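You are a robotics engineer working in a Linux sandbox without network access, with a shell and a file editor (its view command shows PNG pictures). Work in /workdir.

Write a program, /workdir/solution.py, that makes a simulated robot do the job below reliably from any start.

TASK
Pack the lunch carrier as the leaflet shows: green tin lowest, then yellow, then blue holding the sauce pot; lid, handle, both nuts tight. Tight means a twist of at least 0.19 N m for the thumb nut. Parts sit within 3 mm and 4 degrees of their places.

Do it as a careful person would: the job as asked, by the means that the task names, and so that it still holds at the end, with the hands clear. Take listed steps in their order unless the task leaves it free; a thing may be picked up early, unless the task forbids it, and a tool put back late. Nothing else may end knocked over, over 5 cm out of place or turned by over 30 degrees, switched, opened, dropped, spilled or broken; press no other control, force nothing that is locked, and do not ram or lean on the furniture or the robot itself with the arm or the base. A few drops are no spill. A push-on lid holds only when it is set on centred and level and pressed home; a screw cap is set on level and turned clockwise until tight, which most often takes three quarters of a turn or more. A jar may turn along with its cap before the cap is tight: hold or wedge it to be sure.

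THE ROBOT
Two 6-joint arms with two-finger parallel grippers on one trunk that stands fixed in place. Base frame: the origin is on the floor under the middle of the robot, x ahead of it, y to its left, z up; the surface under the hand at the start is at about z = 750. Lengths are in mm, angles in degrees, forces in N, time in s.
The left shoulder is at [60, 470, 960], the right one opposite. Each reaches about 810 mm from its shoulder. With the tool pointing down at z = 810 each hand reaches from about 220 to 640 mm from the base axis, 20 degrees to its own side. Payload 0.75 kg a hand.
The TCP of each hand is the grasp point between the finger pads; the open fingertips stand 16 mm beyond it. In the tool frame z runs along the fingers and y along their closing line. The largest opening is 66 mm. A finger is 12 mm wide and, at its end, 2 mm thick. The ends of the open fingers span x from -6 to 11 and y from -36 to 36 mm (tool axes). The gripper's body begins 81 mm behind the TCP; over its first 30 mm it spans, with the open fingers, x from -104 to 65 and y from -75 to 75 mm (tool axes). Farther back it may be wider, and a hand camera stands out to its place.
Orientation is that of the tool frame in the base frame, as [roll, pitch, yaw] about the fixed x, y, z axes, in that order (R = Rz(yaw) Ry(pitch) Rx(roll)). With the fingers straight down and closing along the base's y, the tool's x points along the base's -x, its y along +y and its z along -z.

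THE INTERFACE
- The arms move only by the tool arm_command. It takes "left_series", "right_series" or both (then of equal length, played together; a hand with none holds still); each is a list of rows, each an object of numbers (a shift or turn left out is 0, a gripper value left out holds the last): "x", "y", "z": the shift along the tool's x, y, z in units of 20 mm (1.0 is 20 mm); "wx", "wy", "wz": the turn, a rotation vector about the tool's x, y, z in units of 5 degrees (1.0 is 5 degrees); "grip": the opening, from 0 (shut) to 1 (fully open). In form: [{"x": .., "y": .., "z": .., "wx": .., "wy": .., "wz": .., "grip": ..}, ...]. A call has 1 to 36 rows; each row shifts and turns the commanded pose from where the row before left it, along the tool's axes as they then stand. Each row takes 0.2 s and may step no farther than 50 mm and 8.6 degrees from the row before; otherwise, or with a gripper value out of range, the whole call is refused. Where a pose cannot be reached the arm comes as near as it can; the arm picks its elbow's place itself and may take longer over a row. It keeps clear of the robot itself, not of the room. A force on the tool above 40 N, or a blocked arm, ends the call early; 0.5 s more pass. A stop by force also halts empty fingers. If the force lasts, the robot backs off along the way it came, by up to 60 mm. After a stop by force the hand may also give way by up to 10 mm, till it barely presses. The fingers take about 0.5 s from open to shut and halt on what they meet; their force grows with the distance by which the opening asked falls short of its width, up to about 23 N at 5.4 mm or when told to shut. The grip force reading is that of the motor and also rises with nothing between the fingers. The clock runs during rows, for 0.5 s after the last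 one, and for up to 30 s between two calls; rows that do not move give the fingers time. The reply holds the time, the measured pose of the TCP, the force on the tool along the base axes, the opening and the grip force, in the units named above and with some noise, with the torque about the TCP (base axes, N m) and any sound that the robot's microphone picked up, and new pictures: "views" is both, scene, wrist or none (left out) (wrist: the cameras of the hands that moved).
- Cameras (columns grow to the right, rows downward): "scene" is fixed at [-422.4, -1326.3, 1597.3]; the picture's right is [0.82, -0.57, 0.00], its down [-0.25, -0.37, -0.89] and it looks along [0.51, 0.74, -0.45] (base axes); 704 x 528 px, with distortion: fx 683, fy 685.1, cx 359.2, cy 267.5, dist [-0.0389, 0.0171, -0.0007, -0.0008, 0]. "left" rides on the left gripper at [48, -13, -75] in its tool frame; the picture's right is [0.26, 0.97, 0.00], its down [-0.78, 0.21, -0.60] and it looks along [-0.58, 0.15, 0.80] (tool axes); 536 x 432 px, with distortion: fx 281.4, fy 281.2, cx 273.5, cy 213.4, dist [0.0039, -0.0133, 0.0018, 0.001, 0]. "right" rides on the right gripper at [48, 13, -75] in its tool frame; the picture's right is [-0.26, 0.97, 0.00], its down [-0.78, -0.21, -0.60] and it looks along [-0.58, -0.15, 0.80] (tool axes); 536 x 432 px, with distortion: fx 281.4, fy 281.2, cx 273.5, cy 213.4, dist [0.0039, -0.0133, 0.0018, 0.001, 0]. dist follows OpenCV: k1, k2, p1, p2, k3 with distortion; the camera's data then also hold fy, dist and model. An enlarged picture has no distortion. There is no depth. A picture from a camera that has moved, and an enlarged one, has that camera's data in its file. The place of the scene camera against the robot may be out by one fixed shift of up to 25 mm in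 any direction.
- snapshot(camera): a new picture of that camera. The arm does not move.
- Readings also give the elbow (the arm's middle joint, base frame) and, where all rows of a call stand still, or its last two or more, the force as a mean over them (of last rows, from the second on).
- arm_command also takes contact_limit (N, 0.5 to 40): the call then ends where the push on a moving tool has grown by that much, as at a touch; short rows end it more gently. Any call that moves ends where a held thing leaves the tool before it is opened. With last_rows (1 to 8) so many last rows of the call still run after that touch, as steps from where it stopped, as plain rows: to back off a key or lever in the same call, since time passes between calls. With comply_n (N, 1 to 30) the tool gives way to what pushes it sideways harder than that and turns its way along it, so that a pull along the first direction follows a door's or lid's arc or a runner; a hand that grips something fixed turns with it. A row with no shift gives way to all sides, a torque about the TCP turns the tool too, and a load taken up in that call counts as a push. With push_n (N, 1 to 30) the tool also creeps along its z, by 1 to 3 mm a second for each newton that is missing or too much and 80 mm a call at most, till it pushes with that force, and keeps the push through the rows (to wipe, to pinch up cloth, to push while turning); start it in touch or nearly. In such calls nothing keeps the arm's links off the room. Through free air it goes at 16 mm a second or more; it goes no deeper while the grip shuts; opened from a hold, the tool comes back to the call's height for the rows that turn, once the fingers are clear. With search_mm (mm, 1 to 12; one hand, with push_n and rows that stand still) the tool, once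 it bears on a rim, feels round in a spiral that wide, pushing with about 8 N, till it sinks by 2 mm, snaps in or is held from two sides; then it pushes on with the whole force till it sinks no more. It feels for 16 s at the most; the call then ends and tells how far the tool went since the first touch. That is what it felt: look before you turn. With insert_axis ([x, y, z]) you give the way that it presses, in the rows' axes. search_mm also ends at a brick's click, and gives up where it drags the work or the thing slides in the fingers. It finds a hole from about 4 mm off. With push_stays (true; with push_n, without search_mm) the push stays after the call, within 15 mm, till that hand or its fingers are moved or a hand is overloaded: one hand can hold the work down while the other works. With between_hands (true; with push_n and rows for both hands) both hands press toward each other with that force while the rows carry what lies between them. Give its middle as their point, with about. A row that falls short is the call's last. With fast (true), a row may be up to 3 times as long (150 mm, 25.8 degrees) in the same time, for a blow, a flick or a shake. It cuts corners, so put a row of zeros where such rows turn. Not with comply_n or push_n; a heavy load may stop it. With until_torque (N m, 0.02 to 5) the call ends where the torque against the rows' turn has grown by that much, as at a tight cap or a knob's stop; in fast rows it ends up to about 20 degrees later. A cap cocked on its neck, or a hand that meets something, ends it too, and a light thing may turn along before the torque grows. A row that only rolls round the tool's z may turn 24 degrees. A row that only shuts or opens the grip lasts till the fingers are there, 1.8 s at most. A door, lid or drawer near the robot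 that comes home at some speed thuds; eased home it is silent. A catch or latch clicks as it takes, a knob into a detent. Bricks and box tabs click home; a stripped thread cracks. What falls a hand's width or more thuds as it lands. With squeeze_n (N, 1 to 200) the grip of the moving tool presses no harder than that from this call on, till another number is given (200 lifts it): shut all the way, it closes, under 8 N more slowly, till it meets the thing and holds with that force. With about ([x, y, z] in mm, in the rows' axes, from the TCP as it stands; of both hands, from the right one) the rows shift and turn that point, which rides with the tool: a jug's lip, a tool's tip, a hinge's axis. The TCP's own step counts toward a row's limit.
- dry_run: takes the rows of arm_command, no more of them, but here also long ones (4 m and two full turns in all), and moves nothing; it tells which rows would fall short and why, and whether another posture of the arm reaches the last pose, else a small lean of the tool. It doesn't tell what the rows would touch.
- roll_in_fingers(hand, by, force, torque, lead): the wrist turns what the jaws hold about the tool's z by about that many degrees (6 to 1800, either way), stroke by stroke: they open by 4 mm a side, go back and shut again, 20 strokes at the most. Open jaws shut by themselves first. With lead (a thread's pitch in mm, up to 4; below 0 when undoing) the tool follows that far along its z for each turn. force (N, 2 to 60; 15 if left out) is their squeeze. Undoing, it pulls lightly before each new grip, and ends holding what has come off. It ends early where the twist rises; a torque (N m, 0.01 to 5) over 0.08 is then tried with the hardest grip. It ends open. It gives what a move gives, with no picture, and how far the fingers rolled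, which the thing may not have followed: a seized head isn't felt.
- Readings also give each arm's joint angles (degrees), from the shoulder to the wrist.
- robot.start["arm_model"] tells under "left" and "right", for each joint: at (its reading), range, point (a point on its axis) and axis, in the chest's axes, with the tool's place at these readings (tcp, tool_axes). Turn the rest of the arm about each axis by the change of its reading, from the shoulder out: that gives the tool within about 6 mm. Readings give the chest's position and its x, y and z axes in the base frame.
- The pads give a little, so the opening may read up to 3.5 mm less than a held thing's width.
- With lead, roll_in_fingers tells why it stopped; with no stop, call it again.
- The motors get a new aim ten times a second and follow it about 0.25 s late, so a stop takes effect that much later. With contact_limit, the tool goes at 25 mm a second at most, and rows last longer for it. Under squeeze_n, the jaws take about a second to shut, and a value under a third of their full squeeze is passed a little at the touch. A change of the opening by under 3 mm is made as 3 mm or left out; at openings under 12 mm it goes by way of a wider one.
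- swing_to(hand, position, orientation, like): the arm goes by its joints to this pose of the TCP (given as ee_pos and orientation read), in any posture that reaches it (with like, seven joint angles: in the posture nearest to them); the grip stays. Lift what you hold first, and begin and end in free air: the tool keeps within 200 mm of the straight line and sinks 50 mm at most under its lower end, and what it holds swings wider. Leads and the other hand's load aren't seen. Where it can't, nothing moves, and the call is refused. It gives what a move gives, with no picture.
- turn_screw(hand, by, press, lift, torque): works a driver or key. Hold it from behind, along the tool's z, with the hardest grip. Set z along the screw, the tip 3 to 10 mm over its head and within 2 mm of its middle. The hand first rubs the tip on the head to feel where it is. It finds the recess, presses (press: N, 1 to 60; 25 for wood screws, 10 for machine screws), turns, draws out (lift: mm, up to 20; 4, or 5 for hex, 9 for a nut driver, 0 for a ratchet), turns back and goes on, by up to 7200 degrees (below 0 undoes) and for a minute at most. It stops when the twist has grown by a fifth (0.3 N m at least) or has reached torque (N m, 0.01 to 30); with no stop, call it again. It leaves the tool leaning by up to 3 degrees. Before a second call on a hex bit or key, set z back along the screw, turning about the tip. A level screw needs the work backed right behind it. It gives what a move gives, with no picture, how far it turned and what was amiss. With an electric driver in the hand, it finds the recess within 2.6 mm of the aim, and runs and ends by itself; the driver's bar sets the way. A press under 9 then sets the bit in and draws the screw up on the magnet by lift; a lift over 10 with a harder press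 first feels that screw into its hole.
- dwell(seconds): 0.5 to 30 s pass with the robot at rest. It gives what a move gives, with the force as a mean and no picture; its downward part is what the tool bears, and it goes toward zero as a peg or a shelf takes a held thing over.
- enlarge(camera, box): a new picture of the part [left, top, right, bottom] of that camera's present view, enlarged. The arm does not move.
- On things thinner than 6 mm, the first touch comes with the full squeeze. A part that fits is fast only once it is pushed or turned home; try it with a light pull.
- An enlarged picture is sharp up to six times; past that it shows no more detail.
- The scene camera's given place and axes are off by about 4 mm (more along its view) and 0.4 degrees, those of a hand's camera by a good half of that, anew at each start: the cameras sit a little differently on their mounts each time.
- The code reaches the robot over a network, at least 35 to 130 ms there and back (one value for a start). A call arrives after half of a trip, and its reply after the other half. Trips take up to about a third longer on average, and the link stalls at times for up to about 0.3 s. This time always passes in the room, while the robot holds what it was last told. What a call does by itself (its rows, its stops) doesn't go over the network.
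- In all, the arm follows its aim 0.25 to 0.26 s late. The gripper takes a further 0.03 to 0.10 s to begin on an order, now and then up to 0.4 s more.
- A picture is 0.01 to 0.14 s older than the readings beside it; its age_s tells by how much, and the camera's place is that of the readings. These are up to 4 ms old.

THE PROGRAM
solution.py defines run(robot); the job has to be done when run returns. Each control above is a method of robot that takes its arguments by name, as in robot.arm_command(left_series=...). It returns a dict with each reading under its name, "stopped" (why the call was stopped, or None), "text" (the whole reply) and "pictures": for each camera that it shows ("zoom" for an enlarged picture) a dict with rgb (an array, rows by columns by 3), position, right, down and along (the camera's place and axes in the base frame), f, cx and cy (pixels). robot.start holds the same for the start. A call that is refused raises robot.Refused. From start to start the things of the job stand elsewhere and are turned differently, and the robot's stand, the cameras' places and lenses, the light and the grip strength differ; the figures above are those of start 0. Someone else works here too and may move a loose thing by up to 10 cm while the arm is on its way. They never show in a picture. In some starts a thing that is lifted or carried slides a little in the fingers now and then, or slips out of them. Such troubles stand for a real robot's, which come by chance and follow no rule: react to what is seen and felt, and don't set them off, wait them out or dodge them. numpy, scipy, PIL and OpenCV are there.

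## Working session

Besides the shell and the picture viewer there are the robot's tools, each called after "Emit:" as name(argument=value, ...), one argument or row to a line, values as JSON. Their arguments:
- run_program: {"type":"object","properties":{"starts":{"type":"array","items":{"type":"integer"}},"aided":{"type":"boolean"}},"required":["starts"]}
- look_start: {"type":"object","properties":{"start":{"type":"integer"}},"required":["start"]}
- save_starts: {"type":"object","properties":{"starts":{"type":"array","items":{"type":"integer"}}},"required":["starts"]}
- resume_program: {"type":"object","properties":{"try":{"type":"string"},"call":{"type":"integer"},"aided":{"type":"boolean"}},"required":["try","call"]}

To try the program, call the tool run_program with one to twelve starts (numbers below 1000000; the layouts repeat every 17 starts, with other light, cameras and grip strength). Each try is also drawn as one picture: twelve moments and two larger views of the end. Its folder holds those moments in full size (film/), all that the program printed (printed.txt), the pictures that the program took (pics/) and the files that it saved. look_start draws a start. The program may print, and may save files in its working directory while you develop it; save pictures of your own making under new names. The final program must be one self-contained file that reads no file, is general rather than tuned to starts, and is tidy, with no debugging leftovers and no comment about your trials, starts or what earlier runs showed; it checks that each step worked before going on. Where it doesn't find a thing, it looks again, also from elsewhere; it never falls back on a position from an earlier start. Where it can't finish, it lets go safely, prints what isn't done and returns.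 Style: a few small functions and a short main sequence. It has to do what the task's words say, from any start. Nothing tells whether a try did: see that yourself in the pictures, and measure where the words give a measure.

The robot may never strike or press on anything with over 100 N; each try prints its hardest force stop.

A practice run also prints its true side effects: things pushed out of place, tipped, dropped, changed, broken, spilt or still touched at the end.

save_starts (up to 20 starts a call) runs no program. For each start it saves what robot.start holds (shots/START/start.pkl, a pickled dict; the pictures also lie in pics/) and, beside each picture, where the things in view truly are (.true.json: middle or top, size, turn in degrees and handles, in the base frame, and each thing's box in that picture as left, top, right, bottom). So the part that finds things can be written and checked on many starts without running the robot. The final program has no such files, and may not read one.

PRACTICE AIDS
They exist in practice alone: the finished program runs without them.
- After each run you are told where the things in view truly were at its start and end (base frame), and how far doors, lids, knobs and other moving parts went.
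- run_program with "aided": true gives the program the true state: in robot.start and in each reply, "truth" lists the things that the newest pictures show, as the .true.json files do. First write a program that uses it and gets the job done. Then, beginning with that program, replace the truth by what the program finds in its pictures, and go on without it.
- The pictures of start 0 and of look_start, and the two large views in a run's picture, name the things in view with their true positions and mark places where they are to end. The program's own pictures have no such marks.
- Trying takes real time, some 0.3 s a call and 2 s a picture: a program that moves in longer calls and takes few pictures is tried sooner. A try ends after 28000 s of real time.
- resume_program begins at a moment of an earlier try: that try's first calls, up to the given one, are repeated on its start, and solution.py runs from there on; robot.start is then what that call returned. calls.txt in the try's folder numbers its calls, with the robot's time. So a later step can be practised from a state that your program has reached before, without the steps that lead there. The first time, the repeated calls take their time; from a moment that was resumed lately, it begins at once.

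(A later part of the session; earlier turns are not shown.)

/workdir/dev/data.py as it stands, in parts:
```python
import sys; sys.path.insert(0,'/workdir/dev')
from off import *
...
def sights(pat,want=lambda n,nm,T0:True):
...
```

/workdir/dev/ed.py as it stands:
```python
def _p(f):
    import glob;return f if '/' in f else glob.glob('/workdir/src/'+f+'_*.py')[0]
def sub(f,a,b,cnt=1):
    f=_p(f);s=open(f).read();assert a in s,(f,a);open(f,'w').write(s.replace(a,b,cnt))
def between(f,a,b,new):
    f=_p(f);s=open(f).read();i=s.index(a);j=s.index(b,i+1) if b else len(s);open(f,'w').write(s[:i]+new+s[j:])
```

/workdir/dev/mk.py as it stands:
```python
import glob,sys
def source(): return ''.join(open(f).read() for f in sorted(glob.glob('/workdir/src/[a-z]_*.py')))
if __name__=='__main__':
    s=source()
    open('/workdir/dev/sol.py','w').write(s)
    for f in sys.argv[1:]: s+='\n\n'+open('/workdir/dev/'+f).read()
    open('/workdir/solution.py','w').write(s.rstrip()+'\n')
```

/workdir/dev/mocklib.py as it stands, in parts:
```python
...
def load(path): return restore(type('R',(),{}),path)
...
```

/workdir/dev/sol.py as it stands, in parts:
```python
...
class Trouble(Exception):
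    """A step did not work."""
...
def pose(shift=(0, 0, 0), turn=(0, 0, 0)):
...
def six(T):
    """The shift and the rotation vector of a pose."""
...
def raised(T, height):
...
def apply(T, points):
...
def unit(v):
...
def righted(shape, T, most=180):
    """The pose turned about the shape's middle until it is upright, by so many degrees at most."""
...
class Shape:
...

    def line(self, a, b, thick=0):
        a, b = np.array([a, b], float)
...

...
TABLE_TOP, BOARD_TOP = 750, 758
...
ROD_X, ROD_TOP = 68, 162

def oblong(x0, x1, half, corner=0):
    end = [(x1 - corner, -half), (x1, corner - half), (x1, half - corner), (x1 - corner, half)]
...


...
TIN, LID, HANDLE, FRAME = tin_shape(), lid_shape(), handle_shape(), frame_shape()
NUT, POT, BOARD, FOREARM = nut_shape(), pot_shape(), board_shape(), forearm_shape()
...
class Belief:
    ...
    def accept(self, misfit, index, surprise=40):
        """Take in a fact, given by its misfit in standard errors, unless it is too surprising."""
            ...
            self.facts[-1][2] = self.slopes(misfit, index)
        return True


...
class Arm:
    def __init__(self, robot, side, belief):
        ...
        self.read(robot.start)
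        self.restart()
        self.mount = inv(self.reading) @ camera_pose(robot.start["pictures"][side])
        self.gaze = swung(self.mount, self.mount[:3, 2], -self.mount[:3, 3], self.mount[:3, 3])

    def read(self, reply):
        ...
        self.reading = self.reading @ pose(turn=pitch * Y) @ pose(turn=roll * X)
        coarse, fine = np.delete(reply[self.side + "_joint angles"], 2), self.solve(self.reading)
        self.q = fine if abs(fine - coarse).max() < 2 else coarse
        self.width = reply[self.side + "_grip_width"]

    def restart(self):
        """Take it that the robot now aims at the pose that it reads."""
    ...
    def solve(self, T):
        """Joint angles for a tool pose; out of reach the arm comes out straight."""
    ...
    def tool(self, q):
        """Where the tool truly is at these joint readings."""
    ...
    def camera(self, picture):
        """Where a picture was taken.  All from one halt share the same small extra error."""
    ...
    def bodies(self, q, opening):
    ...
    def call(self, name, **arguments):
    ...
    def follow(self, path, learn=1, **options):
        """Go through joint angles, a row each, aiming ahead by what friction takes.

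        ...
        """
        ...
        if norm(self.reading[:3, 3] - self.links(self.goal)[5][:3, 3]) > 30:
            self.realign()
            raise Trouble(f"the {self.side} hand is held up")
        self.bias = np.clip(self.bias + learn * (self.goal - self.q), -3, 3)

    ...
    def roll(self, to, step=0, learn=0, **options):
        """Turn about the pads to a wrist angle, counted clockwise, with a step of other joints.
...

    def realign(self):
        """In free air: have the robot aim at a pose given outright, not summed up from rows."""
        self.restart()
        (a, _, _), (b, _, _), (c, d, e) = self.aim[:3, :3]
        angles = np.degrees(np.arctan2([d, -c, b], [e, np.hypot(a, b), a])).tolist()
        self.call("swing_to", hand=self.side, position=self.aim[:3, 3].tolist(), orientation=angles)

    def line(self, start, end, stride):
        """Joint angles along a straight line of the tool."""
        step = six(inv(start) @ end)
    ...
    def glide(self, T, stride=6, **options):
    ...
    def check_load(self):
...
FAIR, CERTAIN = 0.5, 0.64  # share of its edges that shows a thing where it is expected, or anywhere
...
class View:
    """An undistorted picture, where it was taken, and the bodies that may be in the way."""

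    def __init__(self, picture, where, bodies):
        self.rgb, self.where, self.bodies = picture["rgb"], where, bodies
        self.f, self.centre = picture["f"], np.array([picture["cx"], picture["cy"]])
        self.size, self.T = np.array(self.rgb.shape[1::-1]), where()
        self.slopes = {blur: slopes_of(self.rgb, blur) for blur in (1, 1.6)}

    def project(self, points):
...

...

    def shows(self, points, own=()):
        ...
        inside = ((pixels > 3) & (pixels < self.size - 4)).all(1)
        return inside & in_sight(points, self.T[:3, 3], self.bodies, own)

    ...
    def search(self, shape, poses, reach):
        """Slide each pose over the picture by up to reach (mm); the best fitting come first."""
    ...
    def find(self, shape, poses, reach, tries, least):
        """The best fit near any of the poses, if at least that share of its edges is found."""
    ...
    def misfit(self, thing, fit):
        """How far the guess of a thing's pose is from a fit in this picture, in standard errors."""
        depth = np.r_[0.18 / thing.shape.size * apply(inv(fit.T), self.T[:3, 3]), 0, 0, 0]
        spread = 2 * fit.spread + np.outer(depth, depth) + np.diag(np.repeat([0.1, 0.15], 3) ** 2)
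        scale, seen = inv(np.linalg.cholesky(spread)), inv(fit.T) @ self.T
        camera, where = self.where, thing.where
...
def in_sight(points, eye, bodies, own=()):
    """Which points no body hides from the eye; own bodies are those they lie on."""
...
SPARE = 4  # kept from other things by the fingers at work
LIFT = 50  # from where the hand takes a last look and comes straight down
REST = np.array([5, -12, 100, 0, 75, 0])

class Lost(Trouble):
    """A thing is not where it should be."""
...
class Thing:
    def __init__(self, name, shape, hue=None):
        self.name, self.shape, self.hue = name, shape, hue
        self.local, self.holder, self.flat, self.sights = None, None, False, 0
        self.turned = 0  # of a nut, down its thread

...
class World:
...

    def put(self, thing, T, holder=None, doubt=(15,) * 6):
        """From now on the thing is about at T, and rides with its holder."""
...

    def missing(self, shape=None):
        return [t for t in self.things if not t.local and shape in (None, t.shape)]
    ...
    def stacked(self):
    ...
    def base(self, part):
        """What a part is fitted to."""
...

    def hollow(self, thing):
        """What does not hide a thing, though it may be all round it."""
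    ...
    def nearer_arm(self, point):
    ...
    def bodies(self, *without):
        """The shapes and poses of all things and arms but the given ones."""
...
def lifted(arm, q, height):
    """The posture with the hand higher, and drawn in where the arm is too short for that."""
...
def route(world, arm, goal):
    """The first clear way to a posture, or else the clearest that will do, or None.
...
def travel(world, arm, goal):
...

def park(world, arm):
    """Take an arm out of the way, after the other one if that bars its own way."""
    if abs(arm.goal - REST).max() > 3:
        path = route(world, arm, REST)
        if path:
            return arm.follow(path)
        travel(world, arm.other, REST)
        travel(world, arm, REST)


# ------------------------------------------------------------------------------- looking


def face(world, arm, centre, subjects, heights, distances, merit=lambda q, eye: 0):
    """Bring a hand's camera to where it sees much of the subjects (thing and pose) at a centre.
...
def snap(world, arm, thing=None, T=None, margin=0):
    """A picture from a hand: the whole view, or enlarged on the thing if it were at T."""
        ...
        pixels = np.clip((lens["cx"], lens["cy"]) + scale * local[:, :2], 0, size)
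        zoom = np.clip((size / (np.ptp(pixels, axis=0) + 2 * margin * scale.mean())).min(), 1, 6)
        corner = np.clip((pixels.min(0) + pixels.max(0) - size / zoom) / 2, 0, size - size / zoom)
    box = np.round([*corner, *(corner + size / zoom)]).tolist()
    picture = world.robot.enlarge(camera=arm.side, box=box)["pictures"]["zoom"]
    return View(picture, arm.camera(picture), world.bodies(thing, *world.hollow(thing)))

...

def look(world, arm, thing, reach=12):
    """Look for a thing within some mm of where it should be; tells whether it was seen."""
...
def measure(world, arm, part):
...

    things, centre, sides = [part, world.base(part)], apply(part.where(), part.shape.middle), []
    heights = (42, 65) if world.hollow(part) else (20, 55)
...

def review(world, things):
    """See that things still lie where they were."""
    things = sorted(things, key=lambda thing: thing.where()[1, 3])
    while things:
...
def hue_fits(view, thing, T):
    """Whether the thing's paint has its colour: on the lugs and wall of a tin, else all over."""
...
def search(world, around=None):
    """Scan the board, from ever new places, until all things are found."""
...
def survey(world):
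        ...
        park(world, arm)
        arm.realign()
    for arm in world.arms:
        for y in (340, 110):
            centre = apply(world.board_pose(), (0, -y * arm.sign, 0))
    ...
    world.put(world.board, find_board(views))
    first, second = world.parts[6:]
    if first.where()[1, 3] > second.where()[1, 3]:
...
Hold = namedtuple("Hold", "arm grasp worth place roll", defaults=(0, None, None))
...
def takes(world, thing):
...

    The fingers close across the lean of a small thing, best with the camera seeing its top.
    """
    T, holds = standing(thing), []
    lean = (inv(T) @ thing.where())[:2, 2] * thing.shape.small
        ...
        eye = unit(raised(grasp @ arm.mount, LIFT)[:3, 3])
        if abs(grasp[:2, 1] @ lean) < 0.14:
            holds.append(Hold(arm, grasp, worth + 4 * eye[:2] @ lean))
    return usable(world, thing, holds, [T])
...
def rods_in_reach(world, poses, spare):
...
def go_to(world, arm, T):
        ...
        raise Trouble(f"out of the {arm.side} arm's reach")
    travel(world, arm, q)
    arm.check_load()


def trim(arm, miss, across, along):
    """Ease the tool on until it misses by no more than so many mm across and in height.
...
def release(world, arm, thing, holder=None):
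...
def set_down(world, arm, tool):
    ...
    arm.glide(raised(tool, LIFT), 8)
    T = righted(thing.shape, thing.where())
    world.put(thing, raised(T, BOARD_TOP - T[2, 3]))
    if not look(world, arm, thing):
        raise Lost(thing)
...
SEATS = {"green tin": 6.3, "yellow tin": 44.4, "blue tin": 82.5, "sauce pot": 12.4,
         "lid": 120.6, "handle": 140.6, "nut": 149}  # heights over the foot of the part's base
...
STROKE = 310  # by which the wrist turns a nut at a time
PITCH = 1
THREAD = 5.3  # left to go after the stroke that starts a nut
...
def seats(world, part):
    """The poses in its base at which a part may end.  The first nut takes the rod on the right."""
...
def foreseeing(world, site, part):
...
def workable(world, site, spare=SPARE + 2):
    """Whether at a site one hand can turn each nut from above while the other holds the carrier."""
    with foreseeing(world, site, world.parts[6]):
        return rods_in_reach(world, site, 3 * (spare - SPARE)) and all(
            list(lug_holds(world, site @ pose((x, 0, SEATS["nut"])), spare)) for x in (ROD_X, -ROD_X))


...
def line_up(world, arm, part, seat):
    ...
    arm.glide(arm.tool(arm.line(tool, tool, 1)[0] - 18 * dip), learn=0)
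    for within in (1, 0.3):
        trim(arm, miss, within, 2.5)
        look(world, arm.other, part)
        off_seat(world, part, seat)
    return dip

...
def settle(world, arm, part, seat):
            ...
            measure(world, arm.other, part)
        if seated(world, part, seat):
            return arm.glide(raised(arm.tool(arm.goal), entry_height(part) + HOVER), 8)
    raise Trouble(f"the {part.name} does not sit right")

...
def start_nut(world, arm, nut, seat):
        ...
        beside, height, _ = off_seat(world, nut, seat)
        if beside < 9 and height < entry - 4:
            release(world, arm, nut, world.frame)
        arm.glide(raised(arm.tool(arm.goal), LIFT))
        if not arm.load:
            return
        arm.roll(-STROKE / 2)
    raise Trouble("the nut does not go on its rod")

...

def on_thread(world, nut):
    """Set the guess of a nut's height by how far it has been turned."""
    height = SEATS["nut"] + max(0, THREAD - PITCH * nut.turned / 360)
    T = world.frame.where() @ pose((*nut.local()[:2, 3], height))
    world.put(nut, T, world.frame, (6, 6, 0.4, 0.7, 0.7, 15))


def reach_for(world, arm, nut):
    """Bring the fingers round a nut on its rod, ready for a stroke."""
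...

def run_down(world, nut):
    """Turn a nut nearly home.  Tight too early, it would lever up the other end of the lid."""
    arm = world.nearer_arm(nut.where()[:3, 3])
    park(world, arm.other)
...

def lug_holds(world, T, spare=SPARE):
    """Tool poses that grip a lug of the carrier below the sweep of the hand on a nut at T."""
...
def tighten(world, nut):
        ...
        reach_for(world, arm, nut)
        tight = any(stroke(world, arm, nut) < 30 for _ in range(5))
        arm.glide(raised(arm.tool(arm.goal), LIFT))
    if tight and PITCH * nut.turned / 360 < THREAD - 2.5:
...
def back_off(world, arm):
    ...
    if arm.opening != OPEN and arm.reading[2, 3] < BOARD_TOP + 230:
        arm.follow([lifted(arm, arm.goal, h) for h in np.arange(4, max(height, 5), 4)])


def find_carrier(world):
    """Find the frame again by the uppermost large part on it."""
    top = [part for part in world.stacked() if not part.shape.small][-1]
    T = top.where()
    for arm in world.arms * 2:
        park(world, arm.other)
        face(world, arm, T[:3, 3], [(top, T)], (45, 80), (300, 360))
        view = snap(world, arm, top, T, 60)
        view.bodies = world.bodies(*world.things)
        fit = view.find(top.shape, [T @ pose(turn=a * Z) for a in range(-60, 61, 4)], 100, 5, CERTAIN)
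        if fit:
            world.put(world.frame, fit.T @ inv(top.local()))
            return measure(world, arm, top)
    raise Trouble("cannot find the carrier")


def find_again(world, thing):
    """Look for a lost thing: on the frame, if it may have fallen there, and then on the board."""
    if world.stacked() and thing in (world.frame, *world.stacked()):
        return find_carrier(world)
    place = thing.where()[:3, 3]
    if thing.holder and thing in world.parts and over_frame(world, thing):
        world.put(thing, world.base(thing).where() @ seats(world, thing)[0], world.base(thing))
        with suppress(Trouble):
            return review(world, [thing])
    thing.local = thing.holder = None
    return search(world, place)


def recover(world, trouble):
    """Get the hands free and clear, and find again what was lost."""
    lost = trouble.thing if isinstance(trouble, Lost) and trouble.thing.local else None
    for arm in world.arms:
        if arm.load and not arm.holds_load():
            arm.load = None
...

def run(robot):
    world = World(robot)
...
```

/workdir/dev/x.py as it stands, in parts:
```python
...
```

```bash
cd /workdir; python dev/mk.py; cat > tmp/t4.py <<'E'
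import sys; sys.path.insert(0,'/workdir/dev')
from data import *
R={}
for run in sys.argv[1:]:
  for d,n,nm,v,T0,b,tt in sights(run,lambda n,nm,T:nm=='FRAME' and n>400):
    near=[(s,T) for s,T in v.bodies if s in (TIN,LID,HANDLE) and norm((T-T0)[:2,3])<12 and T[2,3]<905]
    if len(near)<5: continue
    allb=v.bodies+[(FRAME,T0)];row=[]
    for s,T in near[2:]:
        v.bodies=[x for x in allb if x[1] is not T]
        turns = 5 * np.array([0 * Z, X, -X, Y, -Y,Z,-Z])
        f=v.find(s,[T @ pose(s.middle, turn) @ pose(-s.middle) for turn in turns],12,2,0)
        if f and b:
            e=six(inv(b[0])@f.T);row.append('%.2f/%d %s'%(f.share,f.count,e[[0,1,2,5]].round(1)))
            R.setdefault(id(s),[]).append(f.share)
    print(d,n,'%.2f'%(b[1] if b else 0),*row)
for v in R.values(): print(np.percentile(v,[2,10,25,50,75]).round(2))
E
timeout 500 python tmp/t4.py 038:68 038:70 038:72 038:84 | cut -c1-150 | sed 's/  */ /g'
```

```text
038:68 471 0.68 0.85/113 [-0.7 -1.2 83.5 -0.7] 0.75/124 [ 0.4 -1.4 120.6 -0.4] 0.73/147 [ -0.1 -3.2 139.4 -0.8]
038:68 474 0.56 0.71/65 [ 2. -2.2 88.7 0.1] 0.80/71 [ 2.9 -1.2 124.2 0.6] 0.89/177 [ 4.1 -1.8 145.6 0.6]
038:68 491 0.67 0.77/56 [ 0.8 -0.3 121.5 0.8] 0.81/119 [ 0.5 0.4 140.8 0.8]
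038:68 495 0.71 0.75/124 [-0.6 -0.4 84.3 -0.6] 0.72/112 [ 1. -0.7 120.8 0.2] 0.89/137 [ 0.7 -2.9 139.2 -1.1]
038:68 498 0.84 0.63/86 [ 4.6 1.4 81.2 1.7] 0.81/104 [ 1.4 -0.3 121.5 0.2] 0.84/153 [ -1.3 -3.2 138.7 -0.6]
038:68 502 0.59 0.89/56 [-0.6 0.3 81.4 1.1] 0.76/106 [ 0.9 0.2 119.2 1.4] 0.71/155 [ -0.2 2.8 137.2 2.1]
038:68 505 0.66 0.76/72 [-2.1 -0.4 83.1 -0.1] 0.83/101 [ 1.1 -0.8 121.3 -0.1] 0.77/140 [ -3.4 1. 137.6 0.6]
038:68 509 0.61 0.80/102 [ 0.5 0.3 85. 0.5] 0.72/88 [ 0.5 -1. 120.7 0.2] 0.66/128 [ -1.1 -6.1 137.7 -0.4]
038:68 538 0.71 0.73/117 [ 0.6 0.5 84.7 1.9] 0.72/116 [ 0.9 -0.2 121.5 0.6] 0.67/158 [ 0.9 -2.5 140.1 -0.6]
038:68 542 0.66 0.49/89 [ 2.9 -4.9 90.5 -3. ] 0.74/61 [ 1.7 -2.7 123.1 -0.4] 0.73/141 [ 0.6 -1.3 141.8 -0.7]
038:68 545 0.71 0.80/66 [ 2.6 -1.6 85.5 0.3] 0.74/70 [ 1.4 -0.4 121.1 -0.3] 0.79/164 [ 3.1 -0.2 142.4 -0.4]
038:68 621 0.55 0.55/105 [-6.4 0.3 94.5 -1.3] 0.52/124 [ -8.3 1.6 135.3 1. ] 0.91/127 [ -6.5 3.4 153.8 -1.7]
038:68 624 0.41 0.58/177 [-2.1 2. 86.2 -0.8] 0.56/81 [ -0.9 -2.6 110.2 2.6] 0.67/155 [ 0.6 -1.1 140.3 0. ]
038:68 627 0.62 0.52/152 [-15.8 1.9 92.9 -3.1] 0.71/108 [ -6.4 1.3 121. -0.1] 0.83/120 [ -6. 1.3 140. -0.1]
038:68 630 0.62 0.74/62 [-2.2 -1.8 83.6 0.2] 0.76/91 [ -2.6 -3.3 120.9 0.5] 0.73/141 [ -1.1 -2. 139.7 0.2]
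038:68 694 0.54 0.66/121 [-0. -3.1 77.8 -1.4] 0.77/143 [ 6.2 -1.7 118.5 -1.3] 0.76/134 [ 5.6 -1.4 139.9 -1.2]
038:68 701 0.56 0.75/71 [-3.4 -6.2 86.4 -0.4] 0.73/97 [ -3.4 -8.7 123.4 -0.1] 0.67/127 [ -2.8 -8.1 142.3 -0.3]
038:68 750 0.44 0.66/68 [-6.6 -1.2 77.2 -0.1] 0.89/81 [ -9.5 -0.1 113. -0.4] 0.83/129 [ -9.5 0.4 135.7 0. ]
038:68 754 0.77 0.69/85 [ 0.7 0.4 89.8 -0.3] 0.83/91 [ 0.9 -0.2 125.5 -0.1] 0.59/116 [ 0.8 -0.9 144.7 1.2]
038:68 757 0.71 0.86/51 [ 2.2 -5.8 91.4 -2.4] 0.82/87 [ 7.1 -9.6 132.6 -3. ] 0.77/142 [ 8.2 -10.6 152.7 -4. ]
038:70 444 0.62 0.87/75 [ 3.6 1. 78.4 -0.6] 0.82/106 [ 2.6 -0.3 118.3 179.7] 0.65/143 [ 1.4 2.8 137.5 0.2]
038:70 447 0.69 0.81/68 [-0.6 -1.4 84.2 0.3] 0.89/79 [ 0.6 -0.8 121.3 -179.9] 0.76/144 [ -0.7 0.3 140.7 -0.1]
038:70 485 0.59 0.75/91 [-0.6 -2.4 84. -1.5] 0.76/84 [ 1.2 -1.4 121.7 178.8] 0.61/155 [ -0.7 -2. 139.9 -1.9]
038:70 489 0.58 0.71/65 [ 0.4 -1.9 83.6 0.2] 0.78/115 [ 1.1 -1.1 119.5 180. ] 0.79/135 [ 0.2 0.7 139.7 -0.3]
038:70 492 0.56 0.77/75 [ 0.1 0.9 84. -0.3] 0.71/87 [ 1.5 -0.1 121.8 -179.9] 0.68/154 [ -1. -0.2 139.9 -0.7]
038:70 495 0.64 0.71/95 [ 1.1 4.8 85.9 0.4] 0.67/33 [ 0.2 -0.4 120.2 -177.9] 0.69/107 [ -3.4 -8.3 136.3 -4. ]
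038:70 577 0.58 0.58/110 [ 3.3 -2.1 85.6 -1. ] 0.68/90 [ 11.9 -4.8 121.5 179. ] 0.58/127 [ 10.6 -3.7 142.6 -1. ]
038:70 580 0.60 0.81/42 [-0.6 -1.1 84.3 0. ] 0.84/55 [ 2.1 -2. 118.5 177.9] 0.66/111 [ 1.2 -3.4 138.3 0.6]
038:70 584 0.56 0.79/96 [-0.4 -0.8 84.1 -0.6] 0.78/107 [ 1.7 -0.5 121.6 179.4] 0.74/146 [ 1.6 3. 140. -0.8]
038:70 654 0.61 0.82/94 [-0.7 0.6 81.3 0.8] 0.83/104 [ 2.5 0.2 118.7 -179.5] 0.58/108 [ -0.6 1.4 140.2 0.7]
038:70 657 0.67 0.85/80 [-0.5 -1.2 81.4 0.2] 0.74/104 [ 0.1 0.6 120. 179.9] 0.65/147 [ -0.5 -0.8 137.3 1.4]
038:70 674 0.62 0.88/74 [ 3.2 0.2 79.4 -0. ] 0.78/104 [ 2.7 0.6 118.1 -179.8] 0.71/100 [ -5.4 1.4 137.7 1.1]
038:70 677 0.56 0.83/65 [ 0.7 -1.9 80.7 -0.4] 0.77/88 [ 1.6 -1.8 118.3 179.7] 0.51/133 [ 0.8 -3.9 136. -0.5]
038:70 738 0.57 0.69/62 [-3.8 0.9 76.6 -0.7] 0.74/126 [ -0.1 0.1 114.7 179.5] 0.70/83 [ -7.3 3. 130.3 0.2]
038:70 742 0.58 0.76/94 [ 0.2 -0.3 80.1 -0.3] 0.58/127 [ 1.3 1.8 118.6 -179.1] 0.68/140 [ -2.6 -5.6 135.7 -1.5]
038:72 520 0.61 0.61/152 [ 2.6 -1. 87.2 -0.6] 0.84/129 [ 1.3 -0.7 121.9 -0.7] 0.72/139 [ -2. 0.8 139.8 0.2]
038:72 524 0.62 0.79/62 [ 0.8 -1.4 83.1 -0.5] 0.71/107 [ -0.1 -0.7 119.5 -1. ] 0.62/133 [ -1.7 -2.2 139. -0.8]
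038:72 541 0.61 0.72/123 [ 7.2 7.7 90. 0.7] 0.50/85 [ 6.4 8.7 125.5 0.8] 0.68/123 [ -1.9 -3.5 138.9 -1.4]
038:72 544 0.54 0.58/99 [ 3.8 -1.7 85.2 0.7] 0.86/69 [ -0.8 -0.1 117.5 1.2] 0.70/127 [ -2.1 -1.4 137.8 1. ]
038:72 606 0.63 0.59/53 [-1. 1. 84.7 -0.6] 0.60/80 [ -1.4 2.7 123.8 -0.8] 0.61/119 [ -0.9 0.9 141.8 -0.4]
038:72 640 0.51 0.71/80 [-4.7 -4.8 74.4 -1.9] 0.71/110 [ -4.5 -3.7 112.6 -1.8] 0.58/136 [ -7.6 -9. 129.8 -1.2]
038:72 643 0.70 0.82/50 [-5.7 2.8 78.6 1.8] 0.65/75 [ -4.8 3.4 117.3 1.3] 0.77/140 [ -5.2 3.4 136.6 1.6]
038:72 647 0.60 0.78/82 [-4.2 -1.3 75.7 -0.2] 0.79/123 [ -4.9 -0.5 115.1 -0.2] 0.56/118 [ -9.8 -5.3 129.7 0.4]
038:72 651 0.53 0.60/98 [ 1.1 0.2 81.9 1.7] 0.71/72 [ -4.3 -1.8 115.1 -0.5] 0.74/124 [ -5.9 -4.4 134. 0.2]
038:72 675 0.56 0.68/78 [-4.3 -1.7 74.4 -1.9] 0.60/75 [ -1.3 -0.3 118.1 -0.5] 0.65/130 [ -4.2 -3.4 136.7 -0.2]
038:72 679 0.47 0.85/59 [-2.9 1.6 76.5 0.9] 0.81/87 [ -2.8 2. 114.8 0.6] 0.67/145 [ -4.3 2.6 133.7 1.3]
038:72 682 0.56 0.56/177 [-0. 0.7 80.5 -0.7] 0.75/129 [ -4.8 1.1 114.2 -0.7] 0.55/144 [ 7.4 0.8 133.2 0. ]
038:72 686 0.54 0.79/71 [-5.9 -6. 73.8 -1.9] 0.71/117 [ -5.8 -5.1 112.7 -1.6] 0.63/145 [-10.8 -11. 129.8 -1.9]
038:72 690 0.59 0.78/64 [-2.4 0.7 83. 0.2] 0.81/93 [ 1.3 -0.8 121.4 -0.3] 0.74/148 [ -0.9 0.4 139.9 -0.1]
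038:72 693 0.57 0.69/76 [-3.8 -1.5 77.5 0.2] 0.76/123 [ -4.5 -0.5 115.6 -0.1] 0.82/137 [ 0.7 -1. 138.7 0.4]
038:72 771 0.61 0.83/77 [-3.5 -1.4 75.5 -0. ] 0.79/118 [ -4.2 -0.3 114.3 -0.4] 0.52/86 [ -0.5 -1.4 135. 0.5]
038:72 774 0.59 0.87/82 [-1.7 -7.1 80.7 -0.3] 0.73/124 [ -3. -9.5 117.3 -0.3] 0.70/126 [ -5.2 -13.9 135. -0. ]
038:72 782 0.70 0.81/97 [-3.2 -1.8 80.9 0.9] 0.75/144 [ -3.5 -0.7 119. 0.5] 0.73/122 [ -1.7 -1.7 140.7 0.6]
038:72 798 0.54 0.79/72 [-2.7 -1.4 81.7 1.2] 0.72/144 [ -0.7 -1.2 120.9 1. ] 0.70/97 [ -0.8 -2.1 140. 1.2]
038:72 801 0.61 0.82/56 [-2.3 -4.6 82.3 0.4] 0.82/112 [ -2.1 -5.1 121. 0.5] 0.70/128 [ -3.1 -8.2 139.6 0.5]
038:72 851 0.72 0.60/163 [ 1.5 1.1 86.7 1. ] 0.81/116 [ -3.7 -0.1 119.2 0.8] 0.86/134 [ 0.8 -1. 141.8 1.4]
038:72 854 0.71 0.82/83 [-0.2 -0.2 84.2 0.5] 0.71/121 [ 1.3 1.8 122.3 1.1] 0.74/123 [ -2.2 -6.2 139. -1.2]
038:84 403 0.52 0.74/78 [ -0.9 -0.8 84.4 -179.1] 0.76/72 [ -1. -0.1 122.2 -180. ] 0.55/146 [ -1.7 2.5 145.1 -1.6]
038:84 406 0.61 0.72/81 [ 1.7 0.7 78.8 -178.5] 0.73/96 [ -0.2 0.2 119.5 -179.2] 0.68/127 [ -0. -0.5 140.4 0.4]
038:84 424 0.75 0.83/78 [ -0.7 -0.4 83.6 -179.4] 0.53/75 [ -1.1 0.5 117.9 -178.3] 0.73/150 [ -1.1 -4.8 138.7 -2.5]
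038:84 428 0.74 0.79/57 [ -1.4 -1. 82.6 -178.3] 0.61/93 [ -0.2 -1.8 121.6 179.8] 0.61/157 [ -1.8 0.9 138.9 1.2]
038:84 492 0.58 0.57/119 [ 1.7 -1.2 84.9 -179.8] 0.65/110 [ -1.4 -0.8 118.7 179.5] 0.30/151 [ 10.2 20.4 133.3 2.1]
038:84 524 0.56 0.73/59 [ 2. -1.1 74.4 179.8] 0.75/68 [ 0.9 -1.7 116. 179.8] 0.80/109 [ 3.2 -0.4 135. -0.9]
038:84 527 0.63 0.79/98 [ -3.1 2.7 86.3 179. ] 0.79/124 [ -2.5 2.4 124.1 179.6] 0.60/141 [ 0.3 -0.6 139.4 -0.1]
038:84 531 0.56 0.61/124 [ -4.9 -6.5 88.1 -178.3] 0.76/62 [ -0.1 -0.6 119.2 179.5] 0.64/132 [ 1.9 3.6 138.1 -1.1]
038:84 597 0.64 0.72/65 [ 1.1 -0.2 79.5 -179.4] 0.74/102 [ -0.4 0. 119.4 -179.1] 0.62/122 [ 2.2 1. 140.4 0.4]
038:84 600 0.59 0.83/59 [ -0.5 -1.1 84.1 -178.3] 0.69/84 [ -0.7 -1. 121.4 -178.7] 0.64/114 [ 8.5 -11.9 134.3 4. ]
038:84 653 0.75 0.78/79 [ 1.2 -0. 85. -178.9] 0.71/86 [ 0.9 0.4 122.5 -178.3] 0.65/135 [ -0.9 -5.8 139.1 -1.5]
038:84 656 0.73 0.69/93 [ -1. -0.8 82.1 -179. ] 0.65/127 [ -1. -1. 119.6 -179. ] 0.58/122 [ 1.3 -0.5 140.8 0.9]
[0.53 0.58 0.68 0.75 0.81]
[0.52 0.61 0.71 0.75 0.79]
[0.52 0.58 0.63 0.69 0.74]
```

```bash
cd /workdir; cat > tmp/sw.py <<'E'
import pickle,glob,numpy as np,sys
np.set_printoptions(precision=1,suppress=True,linewidth=200)
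for d in sorted(glob.glob('runs/%s_*'%sys.argv[1])):
    f=open(d+'/log.pkl','rb');prev=None
    while True:
        try: n,name,kw,r=pickle.load(f)
        except EOFError: break
        if name=='swing_to' and n>6:
            s=kw['hand'];print(d[-7:],n,s,np.subtract(r[s+'_joint angles'],prev[s+'_joint angles']),np.subtract(r[s+'_ee_pos'],kw['position']),round(r['time_s']-prev['time_s'],1),r['stopped'],r['text'][:80].replace('\n','|'))
        if 'left_ee_pos' in r: prev=r
E
python tmp/sw.py 038 | head -20; python tmp/sw.py 037 | head; grep -c . runs/038_start82/mov.txt; awk 'NR%25==0' runs/038_start82/mov.txt | sed 's/  */ /g; s/goal.*miss/miss/' | cut -c1-150
```

```text
516
75 l 14 miss [ 0.1 0.56 0.25 -0.51 -0.34 -0.13] bias [ 0.08 -1.2 -0.41 0.28 0.13 0.09] way [-1 1 -1 1 1 -1] tcp [ 0. 0.6 -5.9]
121 r 6 miss [ 0.03 -0.23 -0.41 0.29 0.3 -0.41] bias [-0.16 -1.42 -0.45 -0.05 -0.25 -0.03] way [ 1 1 -1 -1 -1 1] tcp [0.6 2.1 4.5]
166 l 5 miss [ 0.01 0.38 -0.7 0.12 0.3 0.18] bias [-0.18 -1.08 -0.78 0.24 0.07 -0.14] way [ 1 1 1 -1 -1 1] tcp [ 1. -1.3 -0.1]
210 l 5 miss [-0.09 -0.04 0.09 -0.04 -0.01 -0.35] bias [ 0.07 0.14 -0.18 -0.59 0.13 0.25] way [-1 1 1 1 -1 -1] tcp [ 0.1 1. -0.1]
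256 l 21 miss [-0.03 -0.28 0.72 0.03 -0.57 -0.22] bias [-0.1 -0.28 -0.71 0.28 0.51 -0.02] way [ 1 1 -1 1 1 1] tcp [-0.1 0.4 -1.2]
298 r 1 miss [ 0. -0.05 0.01 -0.01 0.05 -0.21] bias [-0.11 -0.95 -1.25 0.14 0.31 -0.39] way [ 1 -1 1 -1 -1 1] tcp [-0.1 -0.2 0.4]
338 l 2 miss [ 0.02 0.5 -0.19 0.11 0. 0.12] bias [ 0.32 -0.94 -0.38 -0.65 0.27 0.12] way [ 1 -1 1 -1 -1 -1] tcp [-0.1 -0.8 -3.7]
379 l 2 miss [ 0.05 0.13 0.13 -0.28 0.19 0.08] bias [ 0.17 -1.14 0.6 -0.75 -0.06 -0.06] way [ 1 1 1 -1 1 1] tcp [-0.3 1.3 -1.9]
412 r 1 miss [ 0.15 0.05 -0.76 -0.2 0.24 0.25] bias [-0.3 -1.31 0.62 0.18 -0.46 -0.39] way [ 1 -1 1 1 -1 1] tcp [0.4 1.7 3.5]
460 r 18 miss [ 0.92 -0.71 0.52 -1.55 0.14 1.03] bias [ 0. 0.65 -1.05 0.28 0.22 -0.36] way [ 1 1 1 -1 -1 -1] tcp [-3.6 -1.6 1.6]
501 l 1 miss [-0.01 0.3 0.21 -0.05 0.39 0.08] bias [ 0.3 -0.29 -1.08 -0.56 1.09 0.41] way [ 1 1 1 -1 1 1] tcp [-1.4 1.4 -4.7]
543 r 17 miss [ 0.37 0.78 -0.3 -0.36 -0.51 0.56] bias [ 0.04 0.07 -0.12 0.01 -0.15 -0.15] way [ 1 1 -1 -1 1 1] tcp [ 1.1 2.3 -4.2]
584 r 6 miss [ 0.05 0.25 -1.48 -0.14 0.94 -0.29] bias [-0.27 -0.97 0.8 0.78 -0.52 -0.16] way [ 0 1 1 -1 -1 -1] tcp [1.2 1.3 5.4]
637 l 1 miss [ 0.04 -1.66 0.15 -0.24 -0.14 0.09] bias [ 0.57 1.6 -2.74 -1.19 1.77 0.5 ] way [ 1 -1 1 -1 -1 1] tcp [ 0.1 0.5 15. ]
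687 l 39 miss [-0.12 0.53 -1. -0. 0.81 0.37] bias [ 0.24 -1.01 -1.62 -1.11 1.48 0.22] way [ 0 1 0 -1 1 -1] tcp [1.2 0.5 0.1]
732 l 1 miss [ 0.01 -0.15 0.16 -0.05 -0.16 0.01] bias [ 0.29 -1.73 0.23 -1.26 0.41 0.51] way [ 1 -1 1 1 1 1] tcp [0.1 0. 0.6]
778 l 6 miss [-0.05 -0.08 0.02 -0.22 -0.21 -0.4 ] bias [ 0.07 0.41 -0.13 -0.04 0.37 -0.1 ] way [ 1 1 -1 1 -1 -1] tcp [1. 0.8 0. ]
832 r 15 miss [-0.9 0.65 -1.17 1.48 0.64 -1.13] bias [ 1.4 -0.25 0.18 -1.64 -0.12 1.81] way [-1 -1 1 -1 -1 1] tcp [ 3. -0.3 2.6]
881 l 19 miss [-0.16 -0.75 0.38 1.2 0.58 -0.84] bias [-0.44 1.28 -0.33 -1.52 -0.95 -0.25] way [-1 -1 1 -1 -1 -1] tcp [-5.1 -2.5 1.6]
930 r 2 miss [-0.07 0.2 -0.11 0.07 0.06 -0.08] bias [ 0.03 0.26 -0.84 -0.2 0.29 0.05] way [-1 -1 1 1 -1 -1] tcp [ 0.4 -0.2 -1.3]
```

```bash
cd /workdir; cp -r src src_038; cat > tmp/e1.py <<'E'
import sys; sys.path.insert(0,'dev')
from ed import *
# geometry / parts
sub('b','''def oblong(''','''def laid(shape, T):
    """The pose set upright on the board."""
    T = righted(shape, T)
    return raised(T, BOARD_TOP - T[2, 3])


def oblong(''')
# arm
sub('d','''        coarse, fine = np.delete(reply[self.side + "_joint angles"], 2), self.solve(self.reading)
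''','''        self.posture = list(reply[self.side + "_joint angles"])
        coarse, fine = np.delete(self.posture, 2), self.solve(self.reading)
''')
sub('d','''            self.realign()
            raise Trouble(f"the {self.side} hand is held up")''','''            self.restart()
            self.realign()
            raise Trouble(f"the {self.side} hand is held up")''')
between('d','''    def realign(self):''','''    def line(''','''    def realign(self):
        """In free air: give the robot its aim outright, as one summed up from rows drifts."""
        (a, _, _), (b, _, _), (c, d, e) = self.aim[:3, :3]
        angles = np.degrees(np.arctan2([d, -c, b], [e, np.hypot(a, b), a]))
        with suppress(self.robot.Refused):
            self.call("swing_to", hand=self.side, position=self.aim[:3, 3].tolist(),
                      orientation=angles.tolist(), like=self.posture)

''')
# vision
sub('e','''    """An undistorted picture, where it was taken, and the bodies that may be in the way."""

    def __init__(self, picture, where, bodies):
        self.rgb, self.where, self.bodies = picture["rgb"], where, bodies
''','''    """An undistorted picture, where it was taken, and the bodies that may be in the way.

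    The riders are such bodies that move with the thing looked for, given in its frame.
    """

    def __init__(self, picture, where, bodies, riders=()):
        self.rgb, self.where, self.bodies, self.riders = picture["rgb"], where, bodies, riders
''')
sub('e','''        return inside & in_sight(points, self.T[:3, 3], self.bodies, own)''','''        riders = [(shape, T @ local) for _, T in own for shape, local in self.riders]
        return inside & in_sight(points, self.T[:3, 3], self.bodies + riders, own)''')
sub('e','''        spread = 2 * fit.spread + np.outer(depth, depth) + np.diag(np.repeat([0.1, 0.15], 3) ** 2)
''','''        spread = (2 * fit.spread + np.outer(depth, depth)) * max(1, 0.8 / fit.share) ** 6
        spread += np.diag(np.repeat([0.1, 0.15], 3) ** 2)
''')
# world
sub('f','''REST = np''','''ANYWHERE = (15,) * 6  # doubts about a pose, in shift and turn
ON_BOARD = (15, 15, 0.3, 0.15, 0.15, 15)
ON_RODS = (0.6, 0.6, 0.4, 0.25, 0.25, 0.6)
REST = np''')
sub('f','''        self.local, self.holder, self.flat, self.sights = None, None, False, 0
''','''        self.local = self.holder = None  # its pose, and the hand or thing that it rides with
        self.flat = self.fast = False  # whether it lies flat on the board, or sits in its place
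        self.sights = {}  # since it last moved: the share of its edges seen from each halt
''')
between('f','''    def put(self''','''    def missing(''','''    def put(self, thing, T, holder=None, doubt=ANYWHERE):
        """From now on the thing is about at T, and rides with its holder."""
        thing.local = self.belief.near(inv(holder.where()) @ T if holder else T, doubt)
        thing.holder, thing.flat, thing.fast, thing.sights = holder, False, doubt is ON_RODS, {}

    def fasten(self, part, seat):
        self.put(part, self.base(part).where() @ seat, self.base(part), ON_RODS)

    def loosen_frame(self):
        """The frame may have been pushed along the board."""
        self.put(self.frame, laid(FRAME, self.frame.where()), doubt=ON_BOARD)

''')
sub('f','''    def hollow(self''','''    def mark(self, thing):
        """What a thing is best seen by: itself, or the frame by the top tin or the lid on it."""
        tops = [part for part in self.parts if part.fast and part.shape in (TIN, LID)]
        return tops[-1] if tops and thing is self.frame else thing

    def riders(self, thing):
        """The things that move along with a thing."""
        rigid = thing and (thing.fast or thing is self.frame)
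        return [other for other in (self.frame, *self.stacked()) if rigid and other is not thing]

    def hollow(self''')
between('f','''def park(world''',None,'''def park(world, arm):
    """Take an arm out of the way, after the other one if that bars its own way."""
    if abs(arm.goal - REST).max() > 3:
        path = route(world, arm, REST)
        if path:
            arm.follow(path)
        else:
            travel(world, arm.other, REST)
            travel(world, arm, REST)
        arm.realign()


''')
# looking
sub('g','''        zoom = np.clip((size / (np.ptp(pixels, axis=0) + 2 * margin * scale.mean())).min(), 1, 6)
''','''        zoom = (size / (np.ptp(pixels, axis=0) + 2 * margin * scale.mean())).min()
        zoom = np.clip(min(zoom, FINEST / scale.mean()), 1, 6)
''')
sub('g','''def face(world''','''FINEST = 3  # pixels to the mm


def face(world''')
sub('g','''looking


FINEST''','''looking

FINEST''')
between('g','''    return View(picture, arm.camera(picture)''','''def look(world''','''    riders = world.riders(thing)
    return View(picture, arm.camera(picture), world.bodies(thing, *riders, *world.hollow(thing)),
                [(rider.shape, inv(thing.where()) @ rider.where()) for rider in riders])


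def note(world, arm, thing, view, fit):
    """Take in a sighting.  One that disagrees with those before must be clear to be believed."""
    body = world.frame if thing.fast else thing
    if not (thing.local and world.belief.accept(*view.misfit(thing, fit))):
        weak = fit.share < min(CERTAIN, max(body.sights.values(), default=0))
        if weak and thing.local or thing is not world.mark(body):
            return False
        world.put(body, fit.T @ inv(thing.local()) if thing.fast else fit.T, body.holder)
        world.belief.accept(*view.misfit(thing, fit))
    if not body.holder and not body.flat:
        where = body.where
        body.flat = world.belief.accept(
            lambda: (where()[2, [0, 1, 3]] - (0, 0, BOARD_TOP)) / (0.001, 0.001, 0.15),
            where.index, surprise=25)
    body.sights.setdefault(arm.wobble, fit.share)
    arm.sights += 1
    return True


''')
between('g','''    things, centre, sides = [part''','''def review(''','''    mark, centre, sides = world.mark(world.frame), apply(part.where(), part.shape.middle), []
    others = [thing for thing in (world.base(part), part) if thing is not mark]
    heights = (42, 65) if world.hollow(part) else (20, 55)
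    world.loosen_frame()
    if not part.fast:
        world.put(part, part.where(), part.holder)
    if part is arm.other.load and part.shape.small:
        look(world, arm.other, part)
        look(world, arm.other, mark)
    for _ in range(6):
        subjects = [(thing, thing.where()) for thing in (mark, *others)]
        face(world, arm, centre - 20 * Z, subjects, heights, (240, 360), apart)
        sides.append(unit(((arm.where() @ arm.gaze)[:3, 3] - centre) * (1, 1, 0)))
        for thing in others if look(world, arm, mark) else []:
            look(world, arm, thing)
        arm.other.check_load()
        unsure = [thing for thing in (world.frame, part) if not thing.fast and len(thing.sights) < 2]
        if len(sides) > 1 and not unsure:
            return
    raise Lost(unsure[0])


''')
sub('g','''    things = sorted(things, key=''','''    things = sorted(map(world.mark, things), key=''')
# finding
between('h','''    first, second = world.parts[6:]''','''    return True''','''    world.parts[6:] = sorted(world.parts[6:], key=lambda nut: nut.where()[1, 3])
''')
# planning
sub('i','''    The fingers close across the lean of a small thing, best with the camera seeing its top.
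    """''','''    The fingers close across the lean of a small thing, best with the camera seeing its top.
    A tin is best held on its far side, so that it would not roll off the table if it fell.
    """''')
sub('i','''        if abs(grasp[:2, 1] @ lean) < 0.14:
            holds.append(Hold(arm, grasp, worth + 4 * eye[:2] @ lean))''','''        beyond = (thing.shape is TIN) * T[0, :3] @ grasp[:3, 3]
        if abs(grasp[:2, 1] @ lean) < 0.14:
            holds.append(Hold(arm, grasp, worth + 4 * eye[:2] @ lean + beyond / 50))''')
# handling
sub('j','''    travel(world, arm, q)
    arm.check_load()''','''    arm.realign()
    travel(world, arm, q)
    arm.check_load()''')
sub('j','''    T = righted(thing.shape, thing.where())
    world.put(thing, raised(T, BOARD_TOP - T[2, 3]))
''','''    world.put(thing, laid(thing.shape, thing.where()))
''')
# job
sub('k','''    for within in (1, 0.3):
        trim(arm, miss, within, 2.5)
        look(world, arm.other, part)
        off_seat(world, part, seat)
''','''    for within in (1, 0.3):
        trim(arm, miss, within, 2.5)
        look(world, arm.other, part)
    trim(arm, miss, 0.6, 3.5)
''')
sub('k','''        if seated(world, part, seat):
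            return arm.glide''','''        if seated(world, part, seat):
            world.fasten(part, seat)
            return arm.glide''')
between('k','''        if beside < 9 and height < entry - 4:''','''    raise Trouble("the nut does not go''','''        if beside < 9 and height < entry - 4:
            release(world, arm, nut, world.frame)
            return rise(arm)
        arm.roll(-STROKE / 2, -4 * dip)
        rise(arm)
''')
between('k','''def on_thread(''','''def reach_for(''','''def on_thread(world, nut):
    """Set the guess of a nut's height by how far it has been turned, which may move the frame."""
    height = SEATS["nut"] + max(0, THREAD - PITCH * nut.turned / 360)
    world.fasten(nut, pose((np.copysign(ROD_X, nut.local()[0, 3]), 0, height)))
    world.loosen_frame()


''')
sub('k','''        pass
    arm.glide(raised(arm.tool(arm.goal), LIFT))
''','''        pass
    rise(arm)
    look(world, arm, world.mark(world.frame), 25)
''')
sub('k','''for _ in range(5))
        arm.glide(raised(arm.tool(arm.goal), LIFT))''','''for _ in range(5))
        rise(arm)''')
sub('k','''def run_down(world, nut):
    """Turn a nut nearly home.  Tight too early, it would lever up the other end of the lid."""
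''','''def run_down(world, nut):
    """Turn a nut nearly home.  Tight too early, it would lever up the other end of the lid."""
''')
sub('k','''def lug_holds(''','''def screw_on(world, nut):
    return fit_part(world, nut) and run_down(world, nut)


def lug_holds(''')
sub('j','''def trim(arm''','''def rise(arm, height=LIFT):
    arm.follow([lifted(arm, arm.goal, h) for h in np.arange(5, max(height, 5) + 1, 5)])


def trim(arm''')
sub('k','''    with foreseeing(world, site, world.parts[6]):
        return rods_in_reach(world, site, 3 * (spare - SPARE)) and all(
            list(lug_holds(world, site @ pose((x, 0, SEATS["nut"])), spare)) for x in (ROD_X, -ROD_X))
''','''    nuts = [site @ pose((x, 0, SEATS["nut"])) for x in (ROD_X, -ROD_X)]
    with foreseeing(world, site, world.parts[6]):
        return (norm(six(inv(site) @ laid(FRAME, site))) < 3
                and rods_in_reach(world, site, 3 * (spare - SPARE))
                and all(list(lug_holds(world, T, spare)) for T in nuts))
''')
# main
sub('l','''        arm.follow([lifted(arm, arm.goal, h) for h in np.arange(4, max(height, 5), 4)])''','''        rise(arm, height)''')
between('l','''def find_carrier(''','''def recover(''','''def find_carrier(world):
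    """Find the packed frame again, up to a hand's width from where it was."""
    mark = world.mark(world.frame)
    T = mark.where()
    nearer = world.nearer_arm(T[:3, 3])
    for arm in (nearer, nearer.other) * 2:
        park(world, arm.other)
        face(world, arm, apply(T, mark.shape.middle), [(mark, T)], (45, 80), (300, 360))
        view = snap(world, arm, mark, T, 100)
        poses = [T @ pose(turn=yaw * Z) for yaw in sorted(range(-88, 89, 4), key=abs)]
        fit = view.find(mark.shape, poses, 120, 5, CERTAIN)
        if fit and hue_fits(view, mark, fit.T) and note(world, arm, mark, view, fit):
            return
    raise Lost(world.frame)


def find_again(world, thing):
    """Look for a lost thing: on the frame, if it may have fallen there, and then on the board."""
    if world.stacked() and thing in (world.frame, *world.stacked()):
        find_carrier(world)
        if thing is world.frame or thing.fast and (thing.shape is not NUT or thing.turned):
            return
    place = thing.where()[:3, 3]
    if thing.holder and thing in world.parts and over_frame(world, thing):
        seat = raised(seats(world, thing)[0], THREAD * (thing.shape is NUT))
        world.put(thing, world.base(thing).where() @ seat, world.base(thing))
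        with suppress(Trouble):
            review(world, [thing])
            return
    thing.local, thing.holder, thing.fast = None, None, False
    search(world, place)


''')
between('l','''def run(robot)''',None,'''def plan(world):
    """The steps of the job, each with its name, its function and the part that it is about."""
    yield "find the parts", survey
    yield "choose a place for the frame", choose_site
    *parts, first, second = world.parts
    yield from ((f"lay the {part.name} ready", prepare, part) for part in world.parts[3:])
    yield from ((f"put on the {part.name}", fit_part, part) for part in parts)
    yield "screw on the first nut", screw_on, first
    yield "screw on the second nut", screw_on, second
    yield "tighten the second nut", tighten, second
    yield "tighten the first nut", tighten, first


def run(robot):
    world = World(robot)
    steps = plan(world)
    for name, *step in steps:
        if not persist(world, *step):
            print("Not done: " + "; ".join([name, *(later for later, *_ in steps)]))
            with suppress(Trouble):
                recover(world, None)
    persist(world, withdraw)
''')
E
python tmp/e1.py && python dev/mk.py && cat dev/mock.py dev/off.py dev/resume.py
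```

```text
import sys; sys.path.insert(0,'/workdir/dev')
from mocklib import *
jig=float(os.environ.get('JIG',0))
for s in map(int,sys.argv[1:]):
    t0=time.time();w=setup(s,jig)
    try:
        choose_site(w)
        for part in w.parts[3:]:
            for k in range(8):
                if prepare(w,part): break
            else: raise Trouble('too many')
        for part in w.parts:
            for k in range(8):
                if fit_part(w,part): break
            else: raise Trouble('too many')
        for n in w.parts[:5:-1]: tighten(w,n)
        withdraw(w)
    except Trouble as e:
        import traceback
        out.append('!!! %s %s'%(e,[f.name for f in traceback.extract_tb(e.__traceback__)][1:]))
        if 'no way to bring' in str(e):
            tb=e.__traceback__
            while tb.tb_next: tb=tb.tb_next
            g=fitting(w,part,all_holds(w,part));sm=lambda hs:sorted({h.arm.side[0]+'%d'%angle(h.grasp[:3,2],-Z) for h in hs})
            out.append('at %s takes %s gives %s'%(six(part.where()).round(),sm(takes(w,part)),sm(g)))
            if os.environ.get('X'): exec(open('/workdir/dev/x.py').read())
    print(s,len(out),' '.join(out),'| %.0fs'%(time.time()-t0),flush=True)
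import os; os.environ['OMP_NUM_THREADS']='1'
import sys,pickle,time,glob; sys.path.insert(0,'/workdir/dev')
from sol import *
import sol
from util import readlog,pic,sheet,scatter,lines
np.set_printoptions(precision=2,suppress=True,linewidth=200)
SH={'tin':TIN,'lid':LID,'handle':HANDLE,'frame':FRAME,'nut':NUT,'pot':POT};NM={v:k for k,v in SH.items()}
def draw(v,sh,T,k=2,im=None):
    im=cv2.resize(v.rgb,None,fx=k,fy=k,interpolation=cv2.INTER_CUBIC) if im is None else im
    try: _,P,U,N=v.outline(sh,T)
    except Trouble: return im
    d,w=v.match(U,N,2)
    for u,n,dd,ww in zip(U,N,d,w):
        t=np.array([n[1],-n[0]])*1.5;f=lambda p:tuple(int(x) for x in ((p+.5)*k-.5)*16)
        cv2.line(im,f(u-t),f(u+t),(0,255,255) if ww>0 and abs(dd)<1 else (255,0,255),1,cv2.LINE_AA,4)
    return im
def truths(L):
    out={}
    for n,name,kw,r in L:
        for t in r.get('truth') or []:
            if any(t['name'].endswith(k) for k in ('food tin','carrier lid','handle','frame','nut','sauce pot','board')): out[(t['name'],round(t['centre'][1]/25) if 'nut' in t['name'] else 0)]=t
    return list(out.values())
w=restore(robot,'/workdir/runs/035_start63/cp_115.pkl')
def show(r): print(r['time_s'],r['left_ee_pos'],r['left_grip_width'],r['left_gripper_force'],str(r['stopped'])[:17],[(t['centre'],t['tilt']) for t in r['truth'] if 'handle' in t['name']])
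show(robot.arm_command(left_series=[{'grip':8.3/66}]))
for i in range(3): show(robot.arm_command(left_series=[{'z':-.3}]*5+[{}]))
```

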